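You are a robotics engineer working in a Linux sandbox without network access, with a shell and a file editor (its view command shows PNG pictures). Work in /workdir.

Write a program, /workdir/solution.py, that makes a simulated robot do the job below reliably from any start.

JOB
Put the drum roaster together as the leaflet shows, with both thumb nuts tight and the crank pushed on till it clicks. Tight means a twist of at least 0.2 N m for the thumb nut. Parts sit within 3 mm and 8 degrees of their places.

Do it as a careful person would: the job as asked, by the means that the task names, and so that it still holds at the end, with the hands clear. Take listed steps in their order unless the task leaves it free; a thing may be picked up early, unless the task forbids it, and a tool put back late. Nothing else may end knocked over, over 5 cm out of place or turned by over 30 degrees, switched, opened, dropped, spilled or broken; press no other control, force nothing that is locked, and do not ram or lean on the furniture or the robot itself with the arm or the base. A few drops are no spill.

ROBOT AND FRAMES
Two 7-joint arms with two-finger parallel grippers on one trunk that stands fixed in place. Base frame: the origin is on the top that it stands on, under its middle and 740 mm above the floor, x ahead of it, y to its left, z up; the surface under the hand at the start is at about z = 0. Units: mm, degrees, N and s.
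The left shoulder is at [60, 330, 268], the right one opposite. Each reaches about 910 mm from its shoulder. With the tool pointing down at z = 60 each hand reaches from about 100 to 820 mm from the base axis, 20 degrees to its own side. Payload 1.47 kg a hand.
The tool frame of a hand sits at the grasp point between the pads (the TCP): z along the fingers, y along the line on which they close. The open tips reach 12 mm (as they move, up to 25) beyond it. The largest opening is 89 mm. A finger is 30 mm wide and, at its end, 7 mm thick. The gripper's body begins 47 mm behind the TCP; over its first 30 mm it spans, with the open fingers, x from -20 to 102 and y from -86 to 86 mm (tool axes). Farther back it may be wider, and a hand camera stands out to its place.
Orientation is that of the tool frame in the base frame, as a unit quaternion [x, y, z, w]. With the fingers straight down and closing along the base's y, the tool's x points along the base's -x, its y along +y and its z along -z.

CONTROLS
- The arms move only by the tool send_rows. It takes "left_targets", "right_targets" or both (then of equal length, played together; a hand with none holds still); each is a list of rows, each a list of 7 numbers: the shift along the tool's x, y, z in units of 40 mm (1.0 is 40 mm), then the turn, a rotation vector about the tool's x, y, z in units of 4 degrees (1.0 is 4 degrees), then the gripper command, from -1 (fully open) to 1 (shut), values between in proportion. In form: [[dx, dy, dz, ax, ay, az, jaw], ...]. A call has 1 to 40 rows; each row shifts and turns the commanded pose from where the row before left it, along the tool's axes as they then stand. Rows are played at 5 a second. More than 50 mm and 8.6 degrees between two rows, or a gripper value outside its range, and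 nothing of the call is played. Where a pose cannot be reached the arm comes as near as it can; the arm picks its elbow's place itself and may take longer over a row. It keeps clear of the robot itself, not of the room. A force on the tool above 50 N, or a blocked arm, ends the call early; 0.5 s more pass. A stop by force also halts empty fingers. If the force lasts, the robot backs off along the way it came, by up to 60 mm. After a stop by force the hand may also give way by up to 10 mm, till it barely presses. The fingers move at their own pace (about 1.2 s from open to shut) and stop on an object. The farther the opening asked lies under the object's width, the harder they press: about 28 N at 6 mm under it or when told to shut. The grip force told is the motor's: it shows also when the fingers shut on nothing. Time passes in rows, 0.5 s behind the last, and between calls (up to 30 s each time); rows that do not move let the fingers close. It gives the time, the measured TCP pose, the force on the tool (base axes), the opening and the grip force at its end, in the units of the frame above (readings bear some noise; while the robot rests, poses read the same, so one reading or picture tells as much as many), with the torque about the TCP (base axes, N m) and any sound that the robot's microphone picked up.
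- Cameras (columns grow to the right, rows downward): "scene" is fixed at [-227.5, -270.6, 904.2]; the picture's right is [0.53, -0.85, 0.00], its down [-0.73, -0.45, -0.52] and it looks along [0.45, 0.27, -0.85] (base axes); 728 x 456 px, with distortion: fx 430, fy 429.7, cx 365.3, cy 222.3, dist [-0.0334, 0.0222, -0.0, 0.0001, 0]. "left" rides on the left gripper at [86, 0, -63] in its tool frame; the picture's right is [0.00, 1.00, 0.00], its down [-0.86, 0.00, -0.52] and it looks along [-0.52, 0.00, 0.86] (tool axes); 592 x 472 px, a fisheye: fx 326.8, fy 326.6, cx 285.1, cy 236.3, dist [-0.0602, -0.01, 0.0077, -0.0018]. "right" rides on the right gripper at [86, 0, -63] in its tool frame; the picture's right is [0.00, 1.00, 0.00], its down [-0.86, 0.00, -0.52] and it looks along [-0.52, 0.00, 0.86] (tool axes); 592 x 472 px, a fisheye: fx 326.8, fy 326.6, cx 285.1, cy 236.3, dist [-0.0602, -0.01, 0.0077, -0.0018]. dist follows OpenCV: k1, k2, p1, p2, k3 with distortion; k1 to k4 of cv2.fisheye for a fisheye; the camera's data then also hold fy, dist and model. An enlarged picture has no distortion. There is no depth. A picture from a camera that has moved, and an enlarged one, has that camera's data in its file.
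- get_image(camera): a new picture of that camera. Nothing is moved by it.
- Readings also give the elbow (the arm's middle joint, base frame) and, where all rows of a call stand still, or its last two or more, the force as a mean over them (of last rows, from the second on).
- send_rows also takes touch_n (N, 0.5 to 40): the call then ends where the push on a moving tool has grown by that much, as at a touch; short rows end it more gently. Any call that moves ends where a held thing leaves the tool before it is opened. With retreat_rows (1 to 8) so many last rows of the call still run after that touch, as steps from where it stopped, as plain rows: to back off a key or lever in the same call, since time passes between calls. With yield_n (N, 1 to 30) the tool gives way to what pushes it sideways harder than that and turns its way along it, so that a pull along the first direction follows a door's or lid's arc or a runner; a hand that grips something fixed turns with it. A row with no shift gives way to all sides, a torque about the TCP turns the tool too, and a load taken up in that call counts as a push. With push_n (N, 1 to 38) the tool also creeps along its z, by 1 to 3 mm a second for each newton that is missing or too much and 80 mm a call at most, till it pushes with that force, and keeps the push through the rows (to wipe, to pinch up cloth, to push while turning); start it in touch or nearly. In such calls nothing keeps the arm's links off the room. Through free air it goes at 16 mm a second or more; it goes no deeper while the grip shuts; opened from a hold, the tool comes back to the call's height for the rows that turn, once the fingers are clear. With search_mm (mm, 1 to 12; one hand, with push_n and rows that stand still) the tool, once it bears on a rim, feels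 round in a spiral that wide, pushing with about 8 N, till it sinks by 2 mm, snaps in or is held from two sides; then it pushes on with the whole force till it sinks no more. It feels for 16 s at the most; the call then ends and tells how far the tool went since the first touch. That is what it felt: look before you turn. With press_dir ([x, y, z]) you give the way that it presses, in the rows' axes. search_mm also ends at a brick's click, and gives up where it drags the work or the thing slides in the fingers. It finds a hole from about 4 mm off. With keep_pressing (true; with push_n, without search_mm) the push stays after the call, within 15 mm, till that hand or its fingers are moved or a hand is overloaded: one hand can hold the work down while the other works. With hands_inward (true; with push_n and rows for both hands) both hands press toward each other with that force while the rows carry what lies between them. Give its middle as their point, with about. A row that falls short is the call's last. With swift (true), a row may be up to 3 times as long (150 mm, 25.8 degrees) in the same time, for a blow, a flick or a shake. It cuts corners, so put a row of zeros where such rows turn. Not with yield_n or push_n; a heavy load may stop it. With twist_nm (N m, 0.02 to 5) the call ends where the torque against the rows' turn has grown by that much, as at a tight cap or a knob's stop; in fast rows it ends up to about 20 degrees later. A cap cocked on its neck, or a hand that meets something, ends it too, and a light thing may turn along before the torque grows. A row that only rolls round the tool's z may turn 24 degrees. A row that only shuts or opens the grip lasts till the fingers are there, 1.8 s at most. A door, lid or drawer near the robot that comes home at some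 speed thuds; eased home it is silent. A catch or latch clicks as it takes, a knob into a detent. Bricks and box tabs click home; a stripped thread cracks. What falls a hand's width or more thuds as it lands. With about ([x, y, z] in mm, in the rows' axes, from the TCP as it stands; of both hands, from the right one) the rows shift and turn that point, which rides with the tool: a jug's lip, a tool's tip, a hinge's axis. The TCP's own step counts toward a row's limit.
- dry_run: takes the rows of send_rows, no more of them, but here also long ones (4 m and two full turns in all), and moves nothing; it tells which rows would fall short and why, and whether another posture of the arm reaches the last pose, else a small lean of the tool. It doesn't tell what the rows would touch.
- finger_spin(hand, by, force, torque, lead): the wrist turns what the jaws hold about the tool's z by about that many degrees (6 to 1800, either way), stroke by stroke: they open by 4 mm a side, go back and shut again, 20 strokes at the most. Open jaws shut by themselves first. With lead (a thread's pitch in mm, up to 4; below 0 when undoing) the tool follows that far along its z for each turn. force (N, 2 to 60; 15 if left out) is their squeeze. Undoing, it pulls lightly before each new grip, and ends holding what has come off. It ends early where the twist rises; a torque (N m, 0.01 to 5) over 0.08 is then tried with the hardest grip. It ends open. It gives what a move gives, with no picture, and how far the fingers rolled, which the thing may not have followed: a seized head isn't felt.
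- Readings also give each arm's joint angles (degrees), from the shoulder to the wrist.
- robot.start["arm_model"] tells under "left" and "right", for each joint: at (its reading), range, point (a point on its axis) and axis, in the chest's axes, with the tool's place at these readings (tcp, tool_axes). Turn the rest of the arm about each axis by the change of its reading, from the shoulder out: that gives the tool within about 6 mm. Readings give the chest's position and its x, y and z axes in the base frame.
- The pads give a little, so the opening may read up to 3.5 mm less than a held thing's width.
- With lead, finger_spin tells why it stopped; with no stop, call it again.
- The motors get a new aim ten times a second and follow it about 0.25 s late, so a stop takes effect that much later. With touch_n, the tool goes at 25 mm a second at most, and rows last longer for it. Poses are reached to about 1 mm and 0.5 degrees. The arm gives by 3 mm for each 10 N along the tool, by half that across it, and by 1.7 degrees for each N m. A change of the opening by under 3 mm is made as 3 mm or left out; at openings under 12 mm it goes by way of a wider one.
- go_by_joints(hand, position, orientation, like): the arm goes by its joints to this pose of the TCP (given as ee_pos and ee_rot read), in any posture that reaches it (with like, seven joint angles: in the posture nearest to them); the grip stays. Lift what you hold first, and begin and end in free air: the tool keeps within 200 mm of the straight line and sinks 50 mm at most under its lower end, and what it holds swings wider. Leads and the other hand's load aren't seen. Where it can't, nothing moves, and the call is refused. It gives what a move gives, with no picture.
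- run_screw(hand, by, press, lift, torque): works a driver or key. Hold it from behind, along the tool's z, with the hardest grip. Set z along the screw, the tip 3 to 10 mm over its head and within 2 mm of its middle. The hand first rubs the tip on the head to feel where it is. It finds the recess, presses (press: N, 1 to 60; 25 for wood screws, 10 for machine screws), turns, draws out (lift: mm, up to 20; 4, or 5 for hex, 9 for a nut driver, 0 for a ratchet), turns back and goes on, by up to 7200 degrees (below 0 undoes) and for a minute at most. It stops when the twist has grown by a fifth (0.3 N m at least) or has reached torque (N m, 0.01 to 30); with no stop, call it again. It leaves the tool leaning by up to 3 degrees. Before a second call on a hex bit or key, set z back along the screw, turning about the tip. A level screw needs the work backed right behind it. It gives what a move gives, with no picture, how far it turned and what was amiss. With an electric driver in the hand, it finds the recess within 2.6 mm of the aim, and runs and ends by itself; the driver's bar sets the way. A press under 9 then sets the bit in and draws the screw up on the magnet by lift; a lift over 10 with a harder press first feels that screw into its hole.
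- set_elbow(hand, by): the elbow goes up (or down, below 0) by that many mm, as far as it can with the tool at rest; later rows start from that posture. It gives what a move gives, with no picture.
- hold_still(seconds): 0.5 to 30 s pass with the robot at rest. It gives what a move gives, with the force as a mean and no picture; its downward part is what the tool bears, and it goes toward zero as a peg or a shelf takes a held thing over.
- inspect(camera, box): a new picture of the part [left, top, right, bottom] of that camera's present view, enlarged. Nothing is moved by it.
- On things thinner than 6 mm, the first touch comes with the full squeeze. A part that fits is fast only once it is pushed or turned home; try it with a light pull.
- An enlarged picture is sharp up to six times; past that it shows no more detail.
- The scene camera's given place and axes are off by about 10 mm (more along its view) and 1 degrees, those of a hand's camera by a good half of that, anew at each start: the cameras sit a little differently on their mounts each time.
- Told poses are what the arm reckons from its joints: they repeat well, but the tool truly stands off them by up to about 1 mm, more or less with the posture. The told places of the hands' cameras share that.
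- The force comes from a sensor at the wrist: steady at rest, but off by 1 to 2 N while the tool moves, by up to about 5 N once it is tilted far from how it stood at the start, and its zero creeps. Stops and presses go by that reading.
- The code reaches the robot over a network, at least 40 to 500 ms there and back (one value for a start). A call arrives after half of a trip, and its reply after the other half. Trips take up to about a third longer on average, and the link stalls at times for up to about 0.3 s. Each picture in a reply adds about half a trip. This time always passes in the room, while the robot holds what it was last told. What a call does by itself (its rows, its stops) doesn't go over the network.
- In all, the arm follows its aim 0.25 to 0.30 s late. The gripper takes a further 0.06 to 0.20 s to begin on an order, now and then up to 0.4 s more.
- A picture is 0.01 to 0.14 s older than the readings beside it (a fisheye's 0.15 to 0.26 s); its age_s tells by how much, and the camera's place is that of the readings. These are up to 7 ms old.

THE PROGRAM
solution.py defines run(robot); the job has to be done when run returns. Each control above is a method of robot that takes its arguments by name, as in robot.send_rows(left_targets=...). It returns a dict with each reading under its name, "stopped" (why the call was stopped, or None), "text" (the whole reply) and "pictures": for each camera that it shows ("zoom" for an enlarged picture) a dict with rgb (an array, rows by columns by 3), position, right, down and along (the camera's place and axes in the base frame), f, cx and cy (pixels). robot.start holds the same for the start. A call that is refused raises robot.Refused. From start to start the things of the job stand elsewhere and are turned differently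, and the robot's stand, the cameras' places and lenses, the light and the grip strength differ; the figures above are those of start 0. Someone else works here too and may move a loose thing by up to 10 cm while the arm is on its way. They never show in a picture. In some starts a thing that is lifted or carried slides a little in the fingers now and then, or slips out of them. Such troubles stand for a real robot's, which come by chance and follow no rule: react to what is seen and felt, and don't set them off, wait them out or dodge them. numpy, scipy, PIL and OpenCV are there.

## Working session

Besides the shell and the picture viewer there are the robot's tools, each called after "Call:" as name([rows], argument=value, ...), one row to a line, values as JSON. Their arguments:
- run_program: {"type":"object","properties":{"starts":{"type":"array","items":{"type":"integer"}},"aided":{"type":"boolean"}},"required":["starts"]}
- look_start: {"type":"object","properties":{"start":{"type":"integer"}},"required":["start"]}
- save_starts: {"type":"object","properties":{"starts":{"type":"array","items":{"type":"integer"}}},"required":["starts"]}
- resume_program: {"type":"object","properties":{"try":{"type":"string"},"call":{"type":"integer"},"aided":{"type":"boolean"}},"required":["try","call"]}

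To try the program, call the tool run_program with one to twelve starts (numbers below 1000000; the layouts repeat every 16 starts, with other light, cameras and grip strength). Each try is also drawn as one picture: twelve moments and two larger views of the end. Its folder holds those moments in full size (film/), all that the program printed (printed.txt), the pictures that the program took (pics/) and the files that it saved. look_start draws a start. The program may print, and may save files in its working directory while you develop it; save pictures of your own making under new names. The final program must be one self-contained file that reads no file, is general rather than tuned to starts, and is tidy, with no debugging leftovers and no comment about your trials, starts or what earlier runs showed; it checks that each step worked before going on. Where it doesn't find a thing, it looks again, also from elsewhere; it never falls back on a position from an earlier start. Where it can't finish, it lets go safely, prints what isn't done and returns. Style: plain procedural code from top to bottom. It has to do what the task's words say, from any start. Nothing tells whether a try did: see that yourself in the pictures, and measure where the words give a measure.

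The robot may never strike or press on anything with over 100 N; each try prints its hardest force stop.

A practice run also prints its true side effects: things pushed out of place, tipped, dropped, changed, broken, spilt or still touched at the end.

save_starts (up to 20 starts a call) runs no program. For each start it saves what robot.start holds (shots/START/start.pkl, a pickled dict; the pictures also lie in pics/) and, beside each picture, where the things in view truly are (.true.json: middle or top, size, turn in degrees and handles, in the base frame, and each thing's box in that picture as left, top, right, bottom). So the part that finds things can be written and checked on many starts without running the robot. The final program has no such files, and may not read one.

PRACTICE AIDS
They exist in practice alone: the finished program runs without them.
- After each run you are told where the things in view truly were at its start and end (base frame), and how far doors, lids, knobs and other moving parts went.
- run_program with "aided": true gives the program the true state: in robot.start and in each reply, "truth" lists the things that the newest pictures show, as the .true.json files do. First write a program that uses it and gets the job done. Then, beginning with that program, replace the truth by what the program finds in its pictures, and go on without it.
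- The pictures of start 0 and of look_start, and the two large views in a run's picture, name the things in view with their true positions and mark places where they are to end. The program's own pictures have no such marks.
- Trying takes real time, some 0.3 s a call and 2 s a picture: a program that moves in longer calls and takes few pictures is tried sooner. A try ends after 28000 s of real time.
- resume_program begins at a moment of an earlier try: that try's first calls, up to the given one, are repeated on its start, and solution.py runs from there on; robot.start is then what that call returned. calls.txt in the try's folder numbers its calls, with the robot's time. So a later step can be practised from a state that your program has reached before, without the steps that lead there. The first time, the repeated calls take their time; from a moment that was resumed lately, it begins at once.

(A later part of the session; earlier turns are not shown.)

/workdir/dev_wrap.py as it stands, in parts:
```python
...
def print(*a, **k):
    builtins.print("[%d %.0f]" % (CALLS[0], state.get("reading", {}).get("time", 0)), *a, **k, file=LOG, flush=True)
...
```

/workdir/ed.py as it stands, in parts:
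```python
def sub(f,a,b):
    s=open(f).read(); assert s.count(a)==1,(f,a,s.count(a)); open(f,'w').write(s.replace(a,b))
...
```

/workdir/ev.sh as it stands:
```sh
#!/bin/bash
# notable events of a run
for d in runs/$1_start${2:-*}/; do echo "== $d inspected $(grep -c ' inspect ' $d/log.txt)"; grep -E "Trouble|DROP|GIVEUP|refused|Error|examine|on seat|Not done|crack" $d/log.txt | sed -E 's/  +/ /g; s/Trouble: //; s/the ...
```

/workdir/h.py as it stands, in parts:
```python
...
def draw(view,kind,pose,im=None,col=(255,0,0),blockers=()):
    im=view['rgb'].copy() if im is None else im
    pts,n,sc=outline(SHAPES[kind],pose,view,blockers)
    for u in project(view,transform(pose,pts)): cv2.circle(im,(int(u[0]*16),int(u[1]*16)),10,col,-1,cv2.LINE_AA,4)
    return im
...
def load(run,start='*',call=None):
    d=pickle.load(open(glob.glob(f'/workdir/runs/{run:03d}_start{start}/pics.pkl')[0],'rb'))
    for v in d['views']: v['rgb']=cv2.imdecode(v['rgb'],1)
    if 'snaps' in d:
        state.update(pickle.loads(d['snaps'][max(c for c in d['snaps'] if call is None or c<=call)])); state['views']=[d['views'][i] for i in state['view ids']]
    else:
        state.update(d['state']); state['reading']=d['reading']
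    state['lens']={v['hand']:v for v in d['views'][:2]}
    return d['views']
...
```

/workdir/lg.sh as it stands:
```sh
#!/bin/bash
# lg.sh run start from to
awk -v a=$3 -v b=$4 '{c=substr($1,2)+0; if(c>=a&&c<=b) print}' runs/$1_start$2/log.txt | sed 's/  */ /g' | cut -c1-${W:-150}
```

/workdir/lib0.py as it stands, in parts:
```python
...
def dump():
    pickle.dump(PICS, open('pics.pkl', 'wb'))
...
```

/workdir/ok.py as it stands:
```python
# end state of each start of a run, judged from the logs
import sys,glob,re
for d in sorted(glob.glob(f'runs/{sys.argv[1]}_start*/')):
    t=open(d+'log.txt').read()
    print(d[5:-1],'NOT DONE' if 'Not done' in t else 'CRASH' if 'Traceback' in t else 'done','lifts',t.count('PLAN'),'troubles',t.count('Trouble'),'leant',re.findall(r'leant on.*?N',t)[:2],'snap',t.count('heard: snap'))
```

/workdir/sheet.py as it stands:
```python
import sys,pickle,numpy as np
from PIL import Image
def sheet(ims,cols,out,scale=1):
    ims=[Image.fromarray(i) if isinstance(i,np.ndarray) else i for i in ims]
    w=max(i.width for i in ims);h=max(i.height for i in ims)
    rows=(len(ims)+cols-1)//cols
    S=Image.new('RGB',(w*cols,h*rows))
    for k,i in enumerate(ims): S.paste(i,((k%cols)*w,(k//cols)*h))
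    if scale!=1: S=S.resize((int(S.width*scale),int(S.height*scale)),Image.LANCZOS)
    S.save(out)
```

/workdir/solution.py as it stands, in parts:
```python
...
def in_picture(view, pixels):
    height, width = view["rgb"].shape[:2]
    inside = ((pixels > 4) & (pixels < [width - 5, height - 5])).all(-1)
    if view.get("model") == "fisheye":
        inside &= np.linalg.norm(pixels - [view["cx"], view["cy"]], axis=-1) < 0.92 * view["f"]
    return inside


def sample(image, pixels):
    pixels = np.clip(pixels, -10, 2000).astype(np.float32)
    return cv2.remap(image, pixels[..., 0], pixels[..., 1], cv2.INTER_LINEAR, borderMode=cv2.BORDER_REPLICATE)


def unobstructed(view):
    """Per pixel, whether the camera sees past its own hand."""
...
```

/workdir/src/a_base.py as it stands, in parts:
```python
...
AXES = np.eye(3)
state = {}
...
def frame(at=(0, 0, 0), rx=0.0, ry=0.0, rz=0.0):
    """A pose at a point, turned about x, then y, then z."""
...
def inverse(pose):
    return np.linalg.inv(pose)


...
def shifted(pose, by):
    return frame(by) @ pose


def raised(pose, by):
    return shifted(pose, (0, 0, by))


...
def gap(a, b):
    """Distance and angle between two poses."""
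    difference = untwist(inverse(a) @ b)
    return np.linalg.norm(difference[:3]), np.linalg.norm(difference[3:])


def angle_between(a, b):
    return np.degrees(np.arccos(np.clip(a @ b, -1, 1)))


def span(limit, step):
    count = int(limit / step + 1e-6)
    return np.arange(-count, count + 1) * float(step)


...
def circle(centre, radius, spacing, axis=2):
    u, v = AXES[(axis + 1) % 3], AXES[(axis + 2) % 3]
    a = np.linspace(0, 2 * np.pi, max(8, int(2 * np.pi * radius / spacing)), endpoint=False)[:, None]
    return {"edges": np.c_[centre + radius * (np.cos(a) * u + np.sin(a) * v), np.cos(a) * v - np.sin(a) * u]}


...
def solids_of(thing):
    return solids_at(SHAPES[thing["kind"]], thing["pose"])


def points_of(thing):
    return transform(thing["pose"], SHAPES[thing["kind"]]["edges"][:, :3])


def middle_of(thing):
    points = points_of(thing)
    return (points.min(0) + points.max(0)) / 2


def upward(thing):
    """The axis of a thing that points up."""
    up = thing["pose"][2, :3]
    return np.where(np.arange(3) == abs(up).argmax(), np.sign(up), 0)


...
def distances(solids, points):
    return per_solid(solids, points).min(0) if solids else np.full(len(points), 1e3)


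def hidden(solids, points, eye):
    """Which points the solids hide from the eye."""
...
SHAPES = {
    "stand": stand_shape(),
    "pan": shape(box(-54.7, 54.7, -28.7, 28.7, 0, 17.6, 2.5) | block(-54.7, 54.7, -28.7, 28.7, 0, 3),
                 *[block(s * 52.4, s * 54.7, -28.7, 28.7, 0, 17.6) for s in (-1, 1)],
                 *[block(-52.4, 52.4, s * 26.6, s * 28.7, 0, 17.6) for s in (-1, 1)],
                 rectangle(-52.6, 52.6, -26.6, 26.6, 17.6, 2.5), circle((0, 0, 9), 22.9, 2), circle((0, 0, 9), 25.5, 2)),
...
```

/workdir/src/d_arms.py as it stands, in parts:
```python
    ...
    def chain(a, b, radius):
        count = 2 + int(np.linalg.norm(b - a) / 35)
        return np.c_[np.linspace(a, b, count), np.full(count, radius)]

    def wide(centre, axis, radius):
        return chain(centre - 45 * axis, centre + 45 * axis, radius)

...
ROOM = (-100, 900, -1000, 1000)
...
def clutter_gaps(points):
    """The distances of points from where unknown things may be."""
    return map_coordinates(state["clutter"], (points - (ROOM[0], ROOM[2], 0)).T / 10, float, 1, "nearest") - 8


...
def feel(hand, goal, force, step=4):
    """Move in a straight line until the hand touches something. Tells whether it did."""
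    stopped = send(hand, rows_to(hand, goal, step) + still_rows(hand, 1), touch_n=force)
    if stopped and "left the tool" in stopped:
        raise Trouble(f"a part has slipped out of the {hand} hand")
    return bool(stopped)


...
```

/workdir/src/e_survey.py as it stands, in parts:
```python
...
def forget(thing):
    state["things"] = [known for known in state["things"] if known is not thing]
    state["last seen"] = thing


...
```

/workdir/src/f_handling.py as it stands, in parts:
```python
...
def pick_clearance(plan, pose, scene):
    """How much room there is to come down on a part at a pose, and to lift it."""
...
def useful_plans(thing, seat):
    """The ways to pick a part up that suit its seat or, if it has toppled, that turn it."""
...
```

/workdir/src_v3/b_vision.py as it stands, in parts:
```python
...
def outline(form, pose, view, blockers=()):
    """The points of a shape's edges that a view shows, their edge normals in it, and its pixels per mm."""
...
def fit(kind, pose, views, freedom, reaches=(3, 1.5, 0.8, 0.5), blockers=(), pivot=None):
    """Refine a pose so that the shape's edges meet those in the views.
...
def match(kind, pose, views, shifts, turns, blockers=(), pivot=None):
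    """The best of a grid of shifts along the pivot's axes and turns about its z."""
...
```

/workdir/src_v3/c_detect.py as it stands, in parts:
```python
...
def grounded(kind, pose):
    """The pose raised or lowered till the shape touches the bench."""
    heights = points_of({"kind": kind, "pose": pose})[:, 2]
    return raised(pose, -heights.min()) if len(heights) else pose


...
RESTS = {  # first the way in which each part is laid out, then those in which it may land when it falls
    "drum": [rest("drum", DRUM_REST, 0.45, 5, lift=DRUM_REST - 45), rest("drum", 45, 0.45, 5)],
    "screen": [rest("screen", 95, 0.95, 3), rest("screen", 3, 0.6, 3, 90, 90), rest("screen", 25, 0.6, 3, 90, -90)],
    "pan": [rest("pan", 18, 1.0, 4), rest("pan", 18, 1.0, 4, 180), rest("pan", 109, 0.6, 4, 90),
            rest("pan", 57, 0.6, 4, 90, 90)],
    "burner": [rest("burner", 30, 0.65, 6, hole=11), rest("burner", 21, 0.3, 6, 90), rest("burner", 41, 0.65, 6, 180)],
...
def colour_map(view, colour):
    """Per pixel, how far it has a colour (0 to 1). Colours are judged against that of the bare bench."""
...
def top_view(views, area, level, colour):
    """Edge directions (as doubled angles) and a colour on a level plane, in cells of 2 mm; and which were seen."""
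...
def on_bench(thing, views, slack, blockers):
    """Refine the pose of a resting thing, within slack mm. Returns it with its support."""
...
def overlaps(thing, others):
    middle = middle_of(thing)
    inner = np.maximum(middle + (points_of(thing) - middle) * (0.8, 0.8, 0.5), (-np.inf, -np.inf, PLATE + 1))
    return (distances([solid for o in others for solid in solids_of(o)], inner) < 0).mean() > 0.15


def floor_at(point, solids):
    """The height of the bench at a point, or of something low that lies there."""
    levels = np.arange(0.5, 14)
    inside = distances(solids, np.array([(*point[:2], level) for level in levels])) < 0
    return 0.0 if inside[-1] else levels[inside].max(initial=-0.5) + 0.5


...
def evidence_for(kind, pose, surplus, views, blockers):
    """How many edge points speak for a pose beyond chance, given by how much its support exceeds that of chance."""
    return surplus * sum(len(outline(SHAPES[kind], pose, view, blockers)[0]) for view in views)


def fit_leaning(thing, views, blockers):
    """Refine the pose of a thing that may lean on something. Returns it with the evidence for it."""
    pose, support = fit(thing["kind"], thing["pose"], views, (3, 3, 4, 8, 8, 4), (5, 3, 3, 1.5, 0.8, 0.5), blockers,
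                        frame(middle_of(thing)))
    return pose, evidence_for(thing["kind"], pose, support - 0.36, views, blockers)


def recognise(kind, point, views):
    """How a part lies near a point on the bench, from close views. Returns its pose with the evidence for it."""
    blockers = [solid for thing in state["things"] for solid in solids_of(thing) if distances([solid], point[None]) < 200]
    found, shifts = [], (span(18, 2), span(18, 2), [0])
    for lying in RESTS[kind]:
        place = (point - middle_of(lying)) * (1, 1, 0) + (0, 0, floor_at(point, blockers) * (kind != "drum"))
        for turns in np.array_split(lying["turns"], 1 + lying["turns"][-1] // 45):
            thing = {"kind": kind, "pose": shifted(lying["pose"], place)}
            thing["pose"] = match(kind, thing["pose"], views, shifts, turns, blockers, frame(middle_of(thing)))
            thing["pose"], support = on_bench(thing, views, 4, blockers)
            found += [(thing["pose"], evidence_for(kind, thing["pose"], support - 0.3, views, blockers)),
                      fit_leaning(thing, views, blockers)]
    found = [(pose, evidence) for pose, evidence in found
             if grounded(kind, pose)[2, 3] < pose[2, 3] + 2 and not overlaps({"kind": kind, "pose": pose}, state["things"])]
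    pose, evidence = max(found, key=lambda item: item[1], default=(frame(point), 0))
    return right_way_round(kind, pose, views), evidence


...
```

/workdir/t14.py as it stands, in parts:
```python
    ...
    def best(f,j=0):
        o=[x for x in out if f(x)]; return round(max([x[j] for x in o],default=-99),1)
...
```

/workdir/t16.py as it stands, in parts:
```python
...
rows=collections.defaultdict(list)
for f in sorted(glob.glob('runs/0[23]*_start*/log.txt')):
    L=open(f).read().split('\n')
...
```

```bash
cd /workdir && W=170 ./lg.sh 032 60 248 258 | grep -v "^\[[0-9 ]*\] cap "; cat > t15.py <<'E'
exec(open('h.py').read())
V=load(32,60,248)
th=state['things'][-1]; ims=[]
vs=[v for v in V if 243<v['call']<=248]
for v in vs: ims+= [v['rgb'],draw(v,'cap',th['pose'])]
sheet(ims,4,'v/a.png',0.6)
state['things']=state['things'][:-1]; point=middle_of(th); kind='cap'; views=vs
blockers = [solid for thing in state["things"] for solid in solids_of(thing) if distances([solid], point[None]) < 200]
shifts=(span(18, 2), span(18, 2), [0])
for lying in RESTS[kind]:
    place = (point - middle_of(lying)) * (1, 1, 0); f=[]
    for turns in np.array_split(lying["turns"], 1 + lying["turns"][-1] // 45):
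        thing = {"kind": kind, "pose": shifted(lying["pose"], place)}
        thing["pose"] = match(kind, thing["pose"], views, shifts, turns, blockers, frame(middle_of(thing)))
        thing["pose"], support = on_bench(thing, views, 4, blockers)
        f.append((round(evidence_for(kind, thing["pose"], support - 0.3, views, blockers)),round(support,2),round(fit_leaning(thing, views, blockers)[1])))
    print(upward(lying),max(f))
E
python t15.py
```

```text
[248 477] examine cap [508. 76. 7.] [1. 0. 0.] 0 56
[248 477] SNAP
[248 477] PLAN cap left 14 4 (array([495.22, 124.44, 7.8 ]), array([1., 0., 0.])) None
[249 491] . send l 3 [494.9, 69.3, 154.0] F [-0.5, -0.1, -0.9] T [0.05, -0.1, -0.02] w 26.5 
[250 497] . go_b l 0 [523.0, 79.4, 269.8] F [-0.2, -0.2, -1.0] T [0.05, -0.03, -0.01] w 26.5 [ 24 10 5 98 -1 72 -141] [ 28 10 0 98 0 72 -142]
[251 498] . go_b l 0 [523.6, 79.3, 96.1] F [-0.6, 0.1, -1.0] T [0.0, -0.08, 0.0] w 26.5 [ 27 20 2 114 0 46 -141] [ 28 20 0 114 0 46 -142]
[252 500] . send l 2 [523.6, 79.3, 96.3] F [-0.6, 0.2, -0.8] T [-0.01, -0.07, 0.01] w 26.5 
[253 500] sight cap [0.05 4.26 0.84 0.27 0.06 0. ] 0.56
[254 503] . send l 11 {'touch_n': 6} [526.9, 81.7, 51.5] F [-0.5, 0.0, -1.0] T [0.01, -0.09, 0.01] w 26.5 
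[255 503] sight cap [ 0.01 0.61 0.21 -0.16 -0.04 0. ] 0.56
[256 506] . send l 7 {'touch_n': 6} [528.3, 81.4, 26.1] F [-1.1, 0.6, 0.2] T [-0.05, -0.08, 0.0] w 26.0 
[257 508] . send l 3 [528.4, 81.0, 26.2] F [-0.6, -0.2, -0.9] T [-0.06, -0.1, 0.03] w 16.0 
[257 508] Trouble: the cap was not grasped properly.
[257 508] SNAP
[258 510] . send l 5 [528.3, 81.1, 26.2] F [-0.6, -0.2, -0.9] T [-0.05, -0.1, 0.02] w 16.0 
[0. 0. 1.] (52, 0.49, 37)
[ 0.  0. -1.] (42, 0.43, -1)
[1. 0. 0.] (56, 0.49, 26)
[ 0. -1.  0.] (21, 0.4, 26)
```

View /workdir/v/a.png

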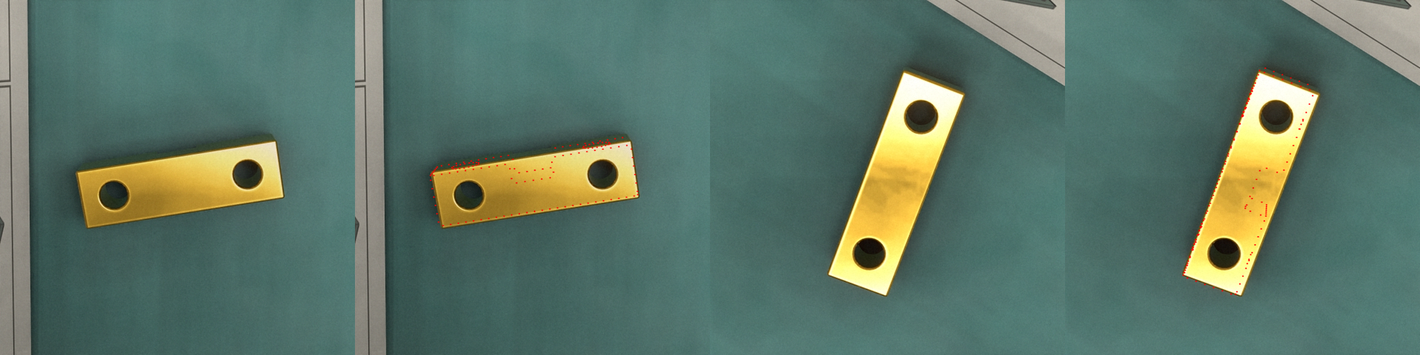

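```bash
cd /workdir && cat > mkex.py <<'E'
exec(open('h.py').read())
import re,zlib
out=[];seen=set()
for f in sorted(glob.glob('runs/0[23]*_start*/log.txt')):
    L=[m for m in (re.match(r'\[(\d+) \d+\] examine (\w+) \[([^\]]*)\]',l) for l in open(f)) if m]
    if not L or not os.path.exists(f.replace('log.txt','pics.pkl')): continue
    try: d=pickle.load(open(f.replace('log.txt','pics.pkl'),'rb'))
    except Exception: continue
    for m in L:
        c,kind,point=int(m[1]),m[2],np.array(m[3].split(),float)
        st=pickle.loads(d['snaps'][max(k for k in d['snaps'] if k<c)])
        vs=[v for v in d['views'] if c-9<v['call']<=c and v.get('model')!='fisheye'][-2:]
        if not vs or not vs[-1]['truth']: continue
        tr=[t for t in vs[-1]['truth'] if t['name'].endswith(kind) and 'mill' not in t['name'] and np.linalg.norm((np.array(t['centre'])-point)[:2])<30]
        things=[t for t in st['things'] if t['kind']!=kind or t.get('seated')]
        out.append(dict(tag=f[5:8]+'/'+f.split('start')[1].split('/')[0]+'@%d'%c,kind=kind,point=point,views=[{k:x for k,x in v.items() if k not in('tones','colours','free','truth')} for v in vs],truth=tr[:1],state={'things':things,'mount':st['mount'],'last seen':st['last seen']}))
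pickle.dump(out,open('ex.pkl','wb')); print(len(out),sum(bool(o['truth']) for o in out))
E
python mkex.py; cat > t18.py <<'E'
exec(open('h.py').read())
C=pickle.load(open('ex.pkl','rb')); R=[]
for c in C[int(sys.argv[1])::2]:
    state.update(c['state']); kind,point=c['kind'],c['point']; views=[dict(v,rgb=cv2.imdecode(v['rgb'],1)) for v in c['views']]
    blockers = [solid for thing in state["things"] for solid in solids_of(thing) if distances([solid], point[None]) < 200]
    found, shifts = [], (span(18, 2), span(18, 2), [0])
    for lying in RESTS[kind]:
        place = (point - middle_of(lying)) * (1, 1, 0) + (0, 0, floor_at(point, blockers) * (kind != "drum"))
        for turns in np.array_split(lying["turns"], 1 + lying["turns"][-1] // 45):
            thing = {"kind": kind, "pose": shifted(lying["pose"], place)}
            thing["pose"] = match(kind, thing["pose"], views, shifts, turns, blockers, frame(middle_of(thing)))
            thing["pose"], support = on_bench(thing, views, 4, blockers)
            for lean,(pose,s) in enumerate([(thing['pose'],support),fit(thing["kind"], thing["pose"], views, (3, 3, 4, 8, 8, 4), (5, 3, 3, 1.5, 0.8, 0.5), blockers,frame(middle_of(thing)))]):
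                if grounded(kind, pose)[2, 3] < pose[2, 3] + 2 and not overlaps({"kind": kind, "pose": pose}, state["things"]):
                    n=[len(outline(SHAPES[kind], pose, v, blockers)[0]) for v in views]
                    found.append((lean,pose,s,n,[fit(kind,pose,[v],(0.5,0.5,0.1,0.05,0.05,0.2),(1.5,0.8,0.5),blockers,frame(pose[:3,3]))[1] for v in views]))
    R.append((c['tag'],kind,c['truth'],found)); pickle.dump(R,open(f'exr{sys.argv[1]}.pkl','wb'))
E
(python t18.py 0 & python t18.py 1; wait); echo finished
```

```text
200 169
Still running in the background as job /tmp/bash_jobs.1000/5ebea36b7547 (pid 21715).
```

```bash
cd /workdir && cat > t19.py <<'E'
exec(open('h.py').read())
R=pickle.load(open('exr0.pkl','rb'))+pickle.load(open('exr1.pkl','rb'))
def right(kind,pose,t):
    tilt=angle_between(pose[:3,2],AXES[2]) if kind not in('drum','crank') else angle_between(pose[:3,0],AXES[2])
    return abs(tilt-t['tilt'])<20 and np.linalg.norm(middle_of({'kind':kind,'pose':pose})-t['centre'])<(12 if kind in('drum','crank','screen') else 5)
def old(f): return (f[2]-(0.3,0.36)[f[0]])*sum(f[3])
def new(a,b,w=1): return lambda f: sum((w*s+(1-w)*f[2]-(a,b)[f[0]])*n for s,n in zip(f[4],f[3]))
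for name,ev in [('old',old),('new30',new(.3,.35)),('new35',new(.35,.39)),('new40',new(.4,.44)),('new45',new(.45,.48)),('mix35',new(.35,.4,.5))]:
    wrong=[];low=[];neg=[];mar=[]
    for tag,kind,tr,F in R:
        if not tr: neg.append((round(max([ev(f) for f in F],default=0)),kind)); continue
        g=max([ev(f) for f in F if right(kind,f[1],tr[0])],default=-99); b=max([ev(f) for f in F if not right(kind,f[1],tr[0])],default=-99)
        if g==-99:
            if name=='old': print('   none',tag,kind,tr[0]['tilt'],round(b))
            continue
        if b>g: wrong.append((tag,kind,round(g),round(b)))
        low.append((round(g),kind)); mar.append(round((g-b)/max(g,1),2))
    print(name,'wrong',wrong,'\n  low',sorted(low)[:7],'\n  neg',sorted(neg)[::-1][:8],'\n  margins',sorted(mar)[:14])
E
python t19.py | sed 's/np.float64//g'
```

```text
   none 024/37@277 ring 4 23
   none 024/37@306 ring 4 19
   none 024/37@613 cap 0 38
   none 024/42@664 crank 80 97
   none 024/45@113 pan 0 132
old wrong [('024/37@847', 'nut', 26, 33), ('024/42@268', 'screen', 81, 102), ('031/57@393', 'drum', -95, 108), ('032/60@248', 'cap', 53, 56), ('024/37@1102', 'crank', -38, 171), ('024/42@583', 'nut', -13, -9), ('024/42@612', 'nut', -18, -11)] 
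  low [(-95, 'drum'), (-38, 'crank'), (-18, 'nut'), (-13, 'nut'), (26, 'nut'), (31, 'nut'), (48, 'burner')] 
  neg [(168, 'crank'), (127, 'nut'), (25, 'nut'), (13, 'ring'), (13, 'nut'), (7, 'ring'), (5, 'ring'), (4, 'nut')] 
  margins [-209.04, -202.54, -7.47, -4.31, -0.26, -0.26, -0.07, 0.09, 0.1, 0.11, 0.13, 0.17, 0.19, 0.22]
new30 wrong [('024/42@268', 'screen', 110, 117), ('031/57@393', 'drum', -91, 134), ('024/37@1102', 'crank', -35, 183), ('024/42@583', 'nut', -10, -6), ('024/42@612', 'nut', -15, -6)] 
  low [(-91, 'drum'), (-35, 'crank'), (-15, 'nut'), (-10, 'nut'), (58, 'cap'), (67, 'nut'), (69, 'cap')] 
  neg [(171, 'crank'), (134, 'nut'), (24, 'ring'), (19, 'nut'), (15, 'nut'), (14, 'ring'), (11, 'ring'), (5, 'nut')] 
  margins [-224.37, -217.4, -8.68, -4.41, -0.07, 0.04, 0.07, 0.09, 0.16, 0.17, 0.17, 0.2, 0.21, 0.21]
new35 wrong [('023/43@529', 'cap', 43, 44), ('024/42@268', 'screen', 97, 100), ('031/57@393', 'drum', -124, 101), ('024/37@1102', 'crank', -53, 165), ('024/42@583', 'nut', -21, -14), ('024/42@612', 'nut', -27, -15)] 
  low [(-124, 'drum'), (-53, 'crank'), (-27, 'nut'), (-21, 'nut'), (43, 'cap'), (55, 'cap'), (55, 'nut')] 
  neg [(152, 'crank'), (120, 'nut'), (16, 'nut'), (15, 'ring'), (12, 'nut'), (4, 'ring'), (1, 'nut'), (0, 'nut')] 
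  margins [-224.72, -217.6, -12.63, -6.86, -0.03, -0.02, 0.12, 0.14, 0.15, 0.16, 0.22, 0.23, 0.24, 0.26]
new40 wrong [('023/43@529', 'cap', 29, 30), ('031/57@393', 'drum', -157, 68), ('024/37@1102', 'crank', -71, 147), ('024/42@583', 'nut', -32, -23), ('024/42@612', 'nut', -38, -23)] 
  low [(-157, 'drum'), (-71, 'crank'), (-38, 'nut'), (-32, 'nut'), (29, 'cap'), (41, 'cap'), (41, 'cap')] 
  neg [(133, 'crank'), (105, 'nut'), (12, 'nut'), (9, 'nut'), (5, 'ring'), (0, 'nut'), (0, 'nut'), (0, 'nut')] 
  margins [-225.07, -217.8, -15.33, -8.81, -0.02, 0.02, 0.12, 0.14, 0.19, 0.21, 0.23, 0.29, 0.31, 0.33]
new45 wrong [('023/43@529', 'cap', 15, 18), ('031/57@393', 'drum', -190, 36), ('024/37@1102', 'crank', -89, 129), ('024/42@583', 'nut', -39, -31), ('024/42@612', 'nut', -47, -31)] 
  low [(-190, 'drum'), (-89, 'crank'), (-47, 'nut'), (-39, 'nut'), (15, 'cap'), (27, 'cap'), (27, 'cap')] 
  neg [(114, 'crank'), (91, 'nut'), (10, 'nut'), (6, 'nut'), (0, 'nut'), (0, 'nut'), (0, 'nut'), (0, 'nut')] 
  margins [-225.42, -218.0, -15.79, -8.26, -0.22, 0.09, 0.09, 0.11, 0.27, 0.3, 0.34, 0.39, 0.39, 0.4]
mix35 wrong [('024/42@268', 'screen', 81, 91), ('031/57@393', 'drum', -126, 88), ('024/37@1102', 'crank', -54, 159), ('024/42@583', 'nut', -24, -16), ('024/42@612', 'nut', -28, -17)] 
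  low [(-126, 'drum'), (-54, 'crank'), (-28, 'nut'), (-24, 'nut'), (43, 'cap'), (48, 'nut'), (49, 'cap')] 
  neg [(151, 'crank'), (116, 'nut'), (18, 'nut'), (11, 'nut'), (9, 'ring'), (1, 'nut'), (0, 'nut'), (0, 'nut')] 
  margins [-213.8, -213.42, -11.4, -8.05, -0.12, 0.08, 0.14, 0.18, 0.21, 0.22, 0.28, 0.28, 0.29, 0.29]
```

```bash
cd /workdir && awk 'length>120 && !/# dev$/ {print FILENAME":"FNR": "$0}' src/*.py
```

```text
src/a_base.py:244:                  rectangle(-52.6, 52.6, -26.6, 26.6, 17.6, 2.5), circle((0, 0, 9), 22.9, 2), circle((0, 0, 9), 25.5, 2)),
src/a_base.py:247:     "ring": shape(turned((0, 0, 0), [(0, 17.4), (18, 17.4)], 2), circle((0, 0, 18), 14.45, 2), circle((0, 0, 0), 12.55, 2)),
src/c_detect.py:40:     "ring": [rest("ring", 18, 0.65, 10, hole=13.5), rest("ring", 18, 0.65, 10, 180, hole=12), rest("ring", 17, 0.25, 10, 90)],
src/c_detect.py:119:     field, known = top_view(views, np.add(area, np.array([-2, 2, -2, 2]) * half), lying["level"], COLOURS[lying["kind"]])
src/c_detect.py:128:         found.append((frame((area[0] + 2 * i, area[2] + 2 * j, 0), rz=best_turn[i, j]) @ lying["pose"], float(best[i, j])))
src/c_detect.py:138:         return seen * (eye[2] - point[2]) / np.sum((eye - point) ** 2) * (1 - 0.9 * hidden(blockers, point[None], eye)[0])
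src/c_detect.py:187:     """The drum's ends differ only in the spline. A fallen screen's ends look alike, so it is taken to have just tipped."""
src/c_detect.py:209:     blockers = [solid for thing in state["things"] for solid in solids_of(thing) if distances([solid], point[None]) < 200]
src/c_detect.py:220:              if grounded(kind, pose)[2, 3] < pose[2, 3] + 2 and not overlaps({"kind": kind, "pose": pose}, state["things"])]
src/c_detect.py:230:         pose = match(kind, pivot @ frame(rx=rx, ry=ry) @ inverse(pivot) @ seated["pose"], views, shifts, turns, blockers, pivot)
src/d_arms.py:105:     return (np.r_[chain(shoulder * (1, 1, 0), shoulder, 52), chain(shoulder, points[2], 55), wide(shoulder, axes[1], 55),
src/d_arms.py:156:         least = min(least, carried[:, 2].min(), (cdist(points[::4], scene["balls"][:, :3]) - scene["balls"][:, 3]).min() + 6)
src/d_arms.py:161:     return min(least, distances(near, points).min(), distances(solids, corners).min(initial=1e3), clutter_gaps(points).min())
src/d_arms.py:320:     """Go to a pose by the joints. Where that is refused for a hand that leans low, go the same way in straight steps."""
src/e_survey.py:32:         bare = np.maximum(bare, sample(colour_map(view, "bare") * unobstructed(view), pixels) * in_picture(view, pixels))
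src/e_survey.py:59:         misfits = [untwist(back @ view["told"] @ twist(values[:6]) @ seen @ frame((0, 0, 50))) for view, seen in sightings]
src/e_survey.py:110:             state["heights"][in_picture(view, pixels) & (sample(bare, pixels) > 0.7) & (state["heights"] > level)] = level
src/f_handling.py:22:     "screen": [((x, 11.7, 70), (0, 180), 2.6) for x in (-35, 35)] + [((x, -8, 70), (90, 270), 2.6) for x in (-60.7, 60.7)],
src/f_handling.py:114:     return [(pose @ (frame(rx=roll) if kind == "drum" else frame(rz=roll)), abs(roll)) for roll in ROLLS.get(kind, (0,))]
src/f_handling.py:177:     bare = map_coordinates(10 * distance_transform_edt(state["heights"] == 0), (places[:, :2] - ROOM[::2]).T / 10, order=1)
src/f_handling.py:194:             if pick_clearance(plan, raised(place, 3), scene) > 11 and any(p["merit"] > 8 for p in useful_plans(thing, seat)):
src/f_handling.py:231:         return min(0, distances(scene["solids"], points_of(moved)).min(), distances(solids_of(moved), scene["points"]).min())
src/f_handling.py:345:             slid = match(kind, thing["pose"], views, (span(shift, 1.5), span(shift, 1.5), [0]), span(turn, 3), blockers, pads)
src/f_handling.py:397:     if not (feel(hand, raised(tool, 4), 5, 5) or feel(hand, raised(tool, -8), 2.5, 1)) or gap(tool_pose(hand), tool)[0] > 8:
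```

```bash
cd /workdir && cat > /tmp/e.py <<'E'
import sys; sys.path.insert(0,'/workdir')
from ed import *
A,C,D,E_,F='src/a_base.py','src/c_detect.py','src/d_arms.py','src/e_survey.py','src/f_handling.py'
sub(A,'17.6, 2.5), circle((0, 0, 9), 22.9, 2)','17.6, 2.5),\n                 circle((0, 0, 9), 22.9, 2)')
sub(A,'(18, 17.4)], 2), circle((0, 0, 18)','(18, 17.4)], 2),\n                  circle((0, 0, 18)')
sub(C,'''    field, known = top_view(views, np.add(area, np.array([-2, 2, -2, 2]) * half), lying''','''    padded = np.add(area, np.array([-2, 2, -2, 2]) * half)
    field, known = top_view(views, padded, lying''')
sub(C,'''        found.append((frame((area[0] + 2 * i, area[2] + 2 * j, 0), rz=best_turn[i, j]) @ lying["pose"], float(best[i, j])))''','''        place = frame((area[0] + 2 * i, area[2] + 2 * j, 0), rz=best_turn[i, j])
        found.append((place @ lying["pose"], float(best[i, j])))''')
sub(C,'''        return seen * (eye[2] - point[2]) / np.sum((eye - point) ** 2) * (1 - 0.9 * hidden(blockers, point[None], eye)[0])''','''        blocked = hidden(blockers, point[None], eye)[0]
        return seen * (1 - 0.9 * blocked) * (eye[2] - point[2]) / np.sum((eye - point) ** 2)''')
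sub(C,'''"""The drum's ends differ only in the spline. A fallen screen's ends look alike, so it is taken to have just tipped."""''','''"""The drum's ends differ only in the spline. A fallen screen's look alike, so it is taken to have just tipped."""''')
sub(C,'''    blockers = [solid for thing in state["things"] for solid in solids_of(thing) if distances''','''    blockers = [solid for thing in state["things"] for solid in solids_of(thing)
                if distances''')
sub(C,'''    found = [(pose, evidence) for pose, evidence in found
             if grounded(kind, pose)[2, 3] < pose[2, 3] + 2 and not''','''    found = [(pose, evidence) for pose, evidence in found if grounded(kind, pose)[2, 3] < pose[2, 3] + 2
             and not''')
sub(C,'''        pose = match(kind, pivot @ frame(rx=rx, ry=ry) @ inverse(pivot) @ seated["pose"], views,''','''        askew = pivot @ frame(rx=rx, ry=ry) @ inverse(pivot) @ seated["pose"]
        pose = match(kind, askew, views,''')
sub(D,'''chain(shoulder, points[2], 55), wide(shoulder, axes[1], 55),
                  wide(0.7''','''chain(shoulder, points[2], 55),
                  wide(shoulder, axes[1], 55), wide(0.7''')
sub(D,'''        least = min(least, carried[:, 2].min(), (cdist(points[::4], scene["balls"][:, :3]) - scene["balls"][:, 3]).min() + 6)''','''        from_arm = cdist(points[::4], scene["balls"][:, :3]) - scene["balls"][:, 3]
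        least = min(least, carried[:, 2].min(), from_arm.min() + 6)''')
sub(D,'''.min(initial=1e3), clutter_gaps(points).min())''','''.min(initial=1e3),
               clutter_gaps(points).min())''')
sub(D,'go the same way in straight steps.','go that way in straight steps.')
sub(E_,'''        bare = np.maximum(bare, sample(colour_map(view, "bare") * unobstructed(view), pixels) * in_picture(view, pixels))''','''        seen = sample(colour_map(view, "bare") * unobstructed(view), pixels) * in_picture(view, pixels)
        bare = np.maximum(bare, seen)''')
sub(E_,''' @ frame((0, 0, 50))) for view, seen''',''' @ frame((0, 0, 50)))
                   for view, seen''')
sub(E_,'''            state["heights"][in_picture(view, pixels) & (sample(bare, pixels) > 0.7) & (state''','''            seen_through = in_picture(view, pixels) & (sample(bare, pixels) > 0.7)
            state["heights"][seen_through & (state''')
sub(F,'''for x in (-35, 35)] + [((x, -8''','''for x in (-35, 35)]
              + [((x, -8''')
sub(F,'''    return [(pose @ (frame(rx=roll) if kind == "drum" else frame(rz=roll)), abs(roll)) for roll''','''    return [(pose @ (frame(rx=roll) if kind == "drum" else frame(rz=roll)), abs(roll))
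            for roll''')
sub(F,'''    bare = map_coordinates(10 * distance_transform_edt(state["heights"] == 0), (places[:, :2] - ROOM[::2]).T / 10, order=1)''','''    cells = (places[:, :2] - ROOM[::2]).T / 10
    bare = map_coordinates(10 * distance_transform_edt(state["heights"] == 0), cells, order=1)''')
sub(F,'''            if pick_clearance(plan, raised(place, 3), scene) > 11 and any(p["merit"] > 8 for p in useful_plans(thing, seat)):''','''            roomy = pick_clearance(plan, raised(place, 3), scene) > 11
            if roomy and any(later["merit"] > 8 for later in useful_plans(thing, seat)):''')
sub(F,'''points_of(moved)).min(), distances(solids_of''','''points_of(moved)).min(),
                   distances(solids_of''')
sub(F,'''            slid = match(kind, thing["pose"], views, (span(shift, 1.5), span(shift, 1.5), [0]), span''','''            shifts = span(shift, 1.5), span(shift, 1.5), [0]
            slid = match(kind, thing["pose"], views, shifts, span''')
sub(F,'''    if not (feel(hand, raised(tool, 4), 5, 5) or feel(hand, raised(tool, -8), 2.5, 1)) or gap(''','''    touched = feel(hand, raised(tool, 4), 5, 5) or feel(hand, raised(tool, -8), 2.5, 1)
    if not touched or gap(''')
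E
python /tmp/e.py; FINAL=1 ./build.sh; awk 'length>120' solution.py; cat > lint.py <<'E'
import ast,re,builtins,symtable
s=open('solution.py').read(); t=ast.parse(s)
names=[n.name for n in t.body if isinstance(n,(ast.FunctionDef,ast.ClassDef))]+[x.id for n in t.body if isinstance(n,ast.Assign) for tt in n.targets for x in ast.walk(tt) if isinstance(x,ast.Name)]+[a.asname or a.name for n in t.body if isinstance(n,(ast.Import,ast.ImportFrom)) for a in n.names]
used={n.id for n in ast.walk(t) if isinstance(n,ast.Name) and isinstance(n.ctx,ast.Load)}
print('unused',[n for n in names if n not in used],'dups',{n for n in names if names.count(n)>1})
def walk(tb):
    for sy in tb.get_symbols():
        if sy.is_global() and sy.is_referenced() and sy.get_name() not in names and not hasattr(builtins,sy.get_name()) and tb.get_name()!='top': print('undefined',tb.get_name(),sy.get_name())
    for c in tb.get_children(): walk(c)
walk(symtable.symtable(s,'s','exec'))
for f in ast.walk(t):
    if isinstance(f,ast.FunctionDef):
        st={n.id for n in ast.walk(f) if isinstance(n,ast.Name) and isinstance(n.ctx,ast.Store)}|{a.arg for a in f.args.args}; ld={n.id for n in ast.walk(f) if isinstance(n,ast.Name) and isinstance(n.ctx,ast.Load)}
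        if st-ld-{'_'}: print('unused local',f.name,st-ld-{'_'})
E
python lint.py; ./build.sh
```

```text
1965 lines
    "ring": [rest("ring", 18, 0.65, 10, hole=13.5), rest("ring", 18, 0.65, 10, 180, hole=12), rest("ring", 17, 0.25, 10, 90)],
unused ['run'] dups set()
2070 lines
```

Call:
run_program(starts=[63,64,65,66,67], aided=true)

```text
start 63: the program ran to its end; ended at 1018 s after 431 calls; force stops 0; side effects: none; picture: runs/033_start63/film.png
truly, at the start (base frame, mm): chaff pan middle [152.0, -25.0, 9.0], turned -70.0 degrees; spirit burner middle [164.0, 237.0, 21.0], turned 128.0 degrees; flame ring middle [246.0, -80.0, 9.0], turned 35.0 degrees; wind screen middle [295.0, 261.0, 48.0], turned 87.0 degrees; roasting drum middle [326.0, -192.0, 52.0], turned -88.0 degrees; bearing cap middle [423.0, 354.0, 7.0], turned 3.0 degrees; bearing cap middle [371.0, 263.0, 7.0], turned 35.0 degrees; thumb nut middle [207.0, 147.0, 7.0], turned 165.0 degrees; thumb nut middle [442.0, 192.0, 7.0], turned -12.0 degrees; roaster crank middle [121.0, -197.0, 11.0], turned 35.0 degrees; drum rest middle [317.0, -192.0, 6.0], turned -88.0 degrees; leaflet middle [598.0, 67.0, 133.0], turned -85.0 degrees
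truly, at the end (base frame, mm): chaff pan middle [326.0, 42.0, 15.0], turned -85.0 degrees; spirit burner middle [326.0, 41.0, 30.0], turned -178.0 degrees; flame ring middle [326.0, 41.0, 51.0], turned -130.0 degrees; wind screen middle [370.0, 45.0, 54.0], turned -85.0 degrees; roasting drum middle [326.0, 34.0, 125.0], turned 5.0 degrees; bearing cap middle [318.0, 127.0, 132.0], turned 95.0 degrees; bearing cap middle [334.0, -43.0, 132.0], turned -85.0 degrees; thumb nut middle [336.0, 128.0, 146.0], turned -155.0 degrees; thumb nut middle [351.0, -41.0, 146.0], turned 67.0 degrees; roaster crank middle [334.0, -88.0, 98.0], turned -175.0 degrees; burr spindle middle [346.0, 636.0, 67.0], turned -85.0 degrees; drilled block middle [346.0, 636.0, 10.0], turned -85.0 degrees; mill crank middle [308.0, 527.0, 15.0], turned 5.0 degrees; grounds drawer middle [204.0, 613.0, 22.0], turned -85.0 degrees; wooden crank grip middle [186.0, 516.0, 19.0], turned -85.0 degrees; leaflet middle [529.0, 814.0, 133.0], turned -85.0 degrees

start 64: the program ran to its end; ended at 1357 s after 596 calls; force stops 0; side effects: none; picture: runs/033_start64/film.png
truly, at the start (base frame, mm): chaff pan middle [160.0, 42.0, 9.0], turned 153.0 degrees; spirit burner middle [248.0, 265.0, 21.0], turned 89.0 degrees; flame ring middle [62.0, -173.0, 9.0], turned 135.0 degrees; wind screen middle [265.0, 147.0, 48.0], turned 87.0 degrees; roasting drum middle [322.0, -201.0, 52.0], turned -96.0 degrees; bearing cap middle [476.0, 43.0, 7.0], turned 68.0 degrees; bearing cap middle [214.0, 364.0, 7.0], turned 22.0 degrees; thumb nut middle [461.0, 375.0, 7.0], turned -46.0 degrees; thumb nut middle [113.0, 129.0, 7.0], turned 17.0 degrees; roaster crank middle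 [352.0, -153.0, 11.0], turned 27.0 degrees; drum rest middle [313.0, -200.0, 6.0], turned -96.0 degrees; leaflet middle [620.0, -22.0, 133.0], turned -96.0 degrees
truly, at the end (base frame, mm): chaff pan middle [349.0, -3.0, 15.0], turned 84.0 degrees; spirit burner middle [350.0, -3.0, 30.0], turned 174.0 degrees; flame ring middle [350.0, -2.0, 51.0], turned -80.0 degrees; wind screen middle [393.0, -7.0, 54.0], turned -96.0 degrees; roasting drum middle [348.0, -11.0, 125.0], turned 174.0 degrees; bearing cap middle [359.0, 82.0, 132.0], turned 84.0 degrees; bearing cap middle [340.0, -88.0, 132.0], turned -96.0 degrees; thumb nut middle [376.0, 80.0, 146.0], turned -78.0 degrees; thumb nut middle [358.0, -89.0, 146.0], turned 78.0 degrees; roaster crank middle [334.0, -132.0, 98.0], turned 173.0 degrees; grounds drawer middle [341.0, 581.0, 22.0], turned -96.0 degrees; burr spindle middle [486.0, 576.0, 67.0], turned -96.0 degrees; wooden crank grip middle [306.0, 489.0, 19.0], turned -96.0 degrees; drilled block middle [486.0, 576.0, 10.0], turned -96.0 degrees; mill crank middle [427.0, 476.0, 15.0], turned -6.0 degrees

start 65: the program ran to its end; ended at 1296 s after 573 calls; force stops 3, the hardest at 55 N; side effects: none; picture: runs/033_start65/film.png
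truly, at the start (base frame, mm): chaff pan middle [154.0, -6.0, 9.0], turned 79.0 degrees; spirit burner middle [171.0, -163.0, 21.0], turned 89.0 degrees; flame ring middle [134.0, -537.0, 9.0], turned -177.0 degrees; wind screen middle [401.0, 61.0, 48.0], turned -9.0 degrees; roasting drum middle [373.0, -415.0, 52.0], turned -77.0 degrees; bearing cap middle [284.0, 131.0, 7.0], turned -20.0 degrees; bearing cap middle [383.0, -12.0, 7.0], turned -24.0 degrees; thumb nut middle [259.0, -69.0, 7.0], turned -164.0 degrees; thumb nut middle [230.0, -131.0, 7.0], turned -20.0 degrees; roaster crank middle [194.0, -413.0, 11.0], turned -58.0 degrees; drum rest middle [365.0, -417.0, 6.0], turned -77.0 degrees; leaflet middle [571.0, -121.0, 133.0], turned -94.0 degrees
truly, at the end (base frame, mm): chaff pan middle [350.0, -169.0, 15.0], turned -95.0 degrees; spirit burner middle [351.0, -169.0, 30.0], turned -66.0 degrees; flame ring middle [352.0, -169.0, 51.0], turned 172.0 degrees; wind screen middle [394.0, -173.0, 54.0], turned -95.0 degrees; roasting drum middle [462.0, -406.0, 109.0], turned -93.0 degrees; bearing cap middle [284.0, 131.0, 7.0], turned -20.0 degrees; bearing cap middle [383.0, -12.0, 7.0], turned -24.0 degrees; thumb nut middle [259.0, -69.0, 7.0], turned -164.0 degrees; thumb nut middle [230.0, -131.0, 7.0], turned -20.0 degrees; roaster crank middle [194.0, -413.0, 11.0], turned -58.0 degrees; ring burr middle [338.0, 716.0, 13.0], turned -95.0 degrees; mill hopper middle [476.0, 744.0, 28.0], turned -95.0 degrees; grounds drawer middle [333.0, 415.0, 22.0], turned -95.0 degrees; burr spindle middle [477.0, 412.0, 67.0], turned -95.0 degrees; drum rest middle [373.0, -417.0, 6.0], turned -81.0 degrees

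start 66: the program ran to its end; ended at 1075 s after 453 calls; force stops 0; side effects: none; picture: runs/033_start66/film.png
truly, at the start (base frame, mm): chaff pan middle [147.0, -150.0, 9.0], turned -49.0 degrees; spirit burner middle [424.0, 247.0, 21.0], turned -113.0 degrees; flame ring middle [348.0, -425.0, 9.0], turned 88.0 degrees; wind screen middle [206.0, 26.0, 48.0], turned -120.0 degrees; roasting drum middle [389.0, -312.0, 52.0], turned -75.0 degrees; bearing cap middle [307.0, 31.0, 7.0], turned 139.0 degrees; bearing cap middle [426.0, 70.0, 7.0], turned -144.0 degrees; thumb nut middle [287.0, 117.0, 7.0], turned 141.0 degrees; thumb nut middle [158.0, 150.0, 7.0], turned 167.0 degrees; roaster crank middle [185.0, -381.0, 11.0], turned 74.0 degrees; leaflet middle [581.0, -2.0, 133.0], turned -86.0 degrees; drum rest middle [380.0, -315.0, 6.0], turned -75.0 degrees
truly, at the end (base frame, mm): chaff pan middle [358.0, -101.0, 15.0], turned 95.0 degrees; spirit burner middle [359.0, -100.0, 30.0], turned -23.0 degrees; flame ring middle [359.0, -100.0, 51.0], turned -21.0 degrees; wind screen middle [403.0, -96.0, 54.0], turned -86.0 degrees; roasting drum middle [359.0, -108.0, 125.0], turned -176.0 degrees; bearing cap middle [366.0, -185.0, 132.0], turned -86.0 degrees; bearing cap middle [353.0, -15.0, 132.0], turned -86.0 degrees; thumb nut middle [370.0, -15.0, 146.0], turned -122.0 degrees; thumb nut middle [383.0, -184.0, 146.0], turned 43.0 degrees; roaster crank middle [364.0, -230.0, 98.0], turned -176.0 degrees; burr spindle middle [389.0, 493.0, 67.0], turned -86.0 degrees; leaflet middle [575.0, 668.0, 133.0], turned -86.0 degrees; drilled block middle [389.0, 493.0, 10.0], turned -86.0 degrees; grounds drawer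 middle [246.0, 472.0, 22.0], turned -86.0 degrees; mill hopper middle [334.0, 820.0, 28.0], turned -86.0 degrees; ring burr middle [202.0, 770.0, 13.0], turned -86.0 degrees

start 67: the program ran to its end; ended at 1040 s after 442 calls; force stops 0; side effects: none; picture: runs/033_start67/film.png
truly, at the start (base frame, mm): chaff pan middle [164.0, -11.0, 9.0], turned 75.0 degrees; spirit burner middle [301.0, 232.0, 21.0], turned -113.0 degrees; flame ring middle [427.0, -126.0, 9.0], turned -92.0 degrees; wind screen middle [434.0, 189.0, 48.0], turned -46.0 degrees; roasting drum middle [300.0, -244.0, 52.0], turned -95.0 degrees; bearing cap middle [450.0, -11.0, 7.0], turned -24.0 degrees; bearing cap middle [194.0, 166.0, 7.0], turned -29.0 degrees; thumb nut middle [138.0, -233.0, 7.0], turned 85.0 degrees; thumb nut middle [241.0, -14.0, 7.0], turned 108.0 degrees; roaster crank middle [162.0, -400.0, 11.0], turned 51.0 degrees; drum rest middle [292.0, -243.0, 6.0], turned -95.0 degrees; leaflet middle [591.0, -87.0, 133.0], turned -96.0 degrees; mill crank middle [390.0, 423.0, 15.0], turned -4.0 degrees; wooden crank grip middle [268.0, 432.0, 19.0], turned -94.0 degrees
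truly, at the end (base frame, mm): chaff pan middle [327.0, -60.0, 15.0], turned -95.0 degrees; spirit burner middle [328.0, -59.0, 30.0], turned -168.0 degrees; flame ring middle [328.0, -59.0, 51.0], turned -87.0 degrees; wind screen middle [371.0, -63.0, 54.0], turned -95.0 degrees; roasting drum middle [326.0, -67.0, 125.0], turned -4.0 degrees; bearing cap middle [321.0, -144.0, 132.0], turned 86.0 degrees; bearing cap middle [333.0, 26.0, 132.0], turned 86.0 degrees; thumb nut middle [351.0, 24.0, 146.0], turned 94.0 degrees; thumb nut middle [338.0, -145.0, 146.0], turned 116.0 degrees; roaster crank middle [317.0, -189.0, 98.0], turned 175.0 degrees; burr spindle middle [446.0, 524.0, 67.0], turned -94.0 degrees; grounds drawer middle [301.0, 524.0, 22.0], turned -94.0 degrees; drilled block middle [446.0, 524.0, 10.0], turned -94.0 degrees; wooden crank grip middle [268.0, 432.0, 19.0], turned -94.0 degrees; mill crank middle [390.0, 423.0, 15.0], turned -4.0 degrees; ring burr middle [303.0, 825.0, 13.0], turned -94.0 degrees
```

```bash
cd /workdir && python ok.py 033; ./ev.sh 033
```

```text
033_start63 done lifts 14 troubles 1 leant [] snap 1
033_start64 done lifts 19 troubles 4 leant [] snap 1
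033_start65 NOT DONE lifts 10 troubles 9 leant [] snap 0
033_start66 done lifts 14 troubles 1 leant [] snap 1
033_start67 done lifts 14 troubles 0 leant [] snap 1
== runs/033_start63/ inspected 10
[72 106] the pan is not where it was.
[92 146] examine pan [98. 22. 9.] [0. 0. 1.] 0 379
== runs/033_start64/ inspected 10
[79 123] SLIP was stopped
[95 156] examine pan [ 420. -391. 9.] [0. 0. 1.] 0 435
[107 186] SLIP was stopped
[124 214] on seat pan [ 0.31 -2.32 -0.34 0.58 -0.26 0.1 ] 0.17
[124 214] askew on seat pan [ -7. -14. -4. -23. 17. 5.] -121
[140 265] examine pan [ 283. -249. 9.] [1. 0. 0.] 0 -46
[147 288] examine pan [154. 69. 9.] [0. 0. 1.] 0 451
[367 651] the cap is not where it was.
[385 688] examine cap [471. 169. 6.] [0. 0. 1.] 0 100
[524 1224] SLIP did not get through
[541 1256] examine crank [ 352. -181. 22.] [0. 0. 1.] 4 142
== runs/033_start65/ inspected 4
[81 172] SLIP was stopped
[94 198] on seat pan [ 3.68 1.86 7.19 0.85 4.05 -1.88] 0.15
[94 198] askew on seat pan [ 10. 8. 9. 17. -4. -19.] 245
[128 297] SLIP was stopped
[149 347] examine pan [183. -23. 9.] [0. 0. 1.] 0 502
[299 662] the right hand did not get through: stopped in row 4 (right hand): the force on the tool passed its 
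[309 682] the drum is not where it was.
[323 715] examine drum [ 406. -412. 52.] [0. 0. 1.] 0 134
[341 756] the right hand did not get through: stopped in row 4 (right hand): the force on the tool passed its 
[351 774] the drum is not where it was.
[426 946] the drum is nowhere to be seen.
[498 1114] the drum is nowhere to be seen.
[570 1285] the drum is nowhere to be seen.
[573 1296] Not done: drum, cap, cap, nut, nut, crank
== runs/033_start66/ inspected 10
[77 128] SLIP did not get through
[96 169] examine pan [ 151. -156. 9.] [0. 0. 1.] 0 388
== runs/033_start67/ inspected 10
```

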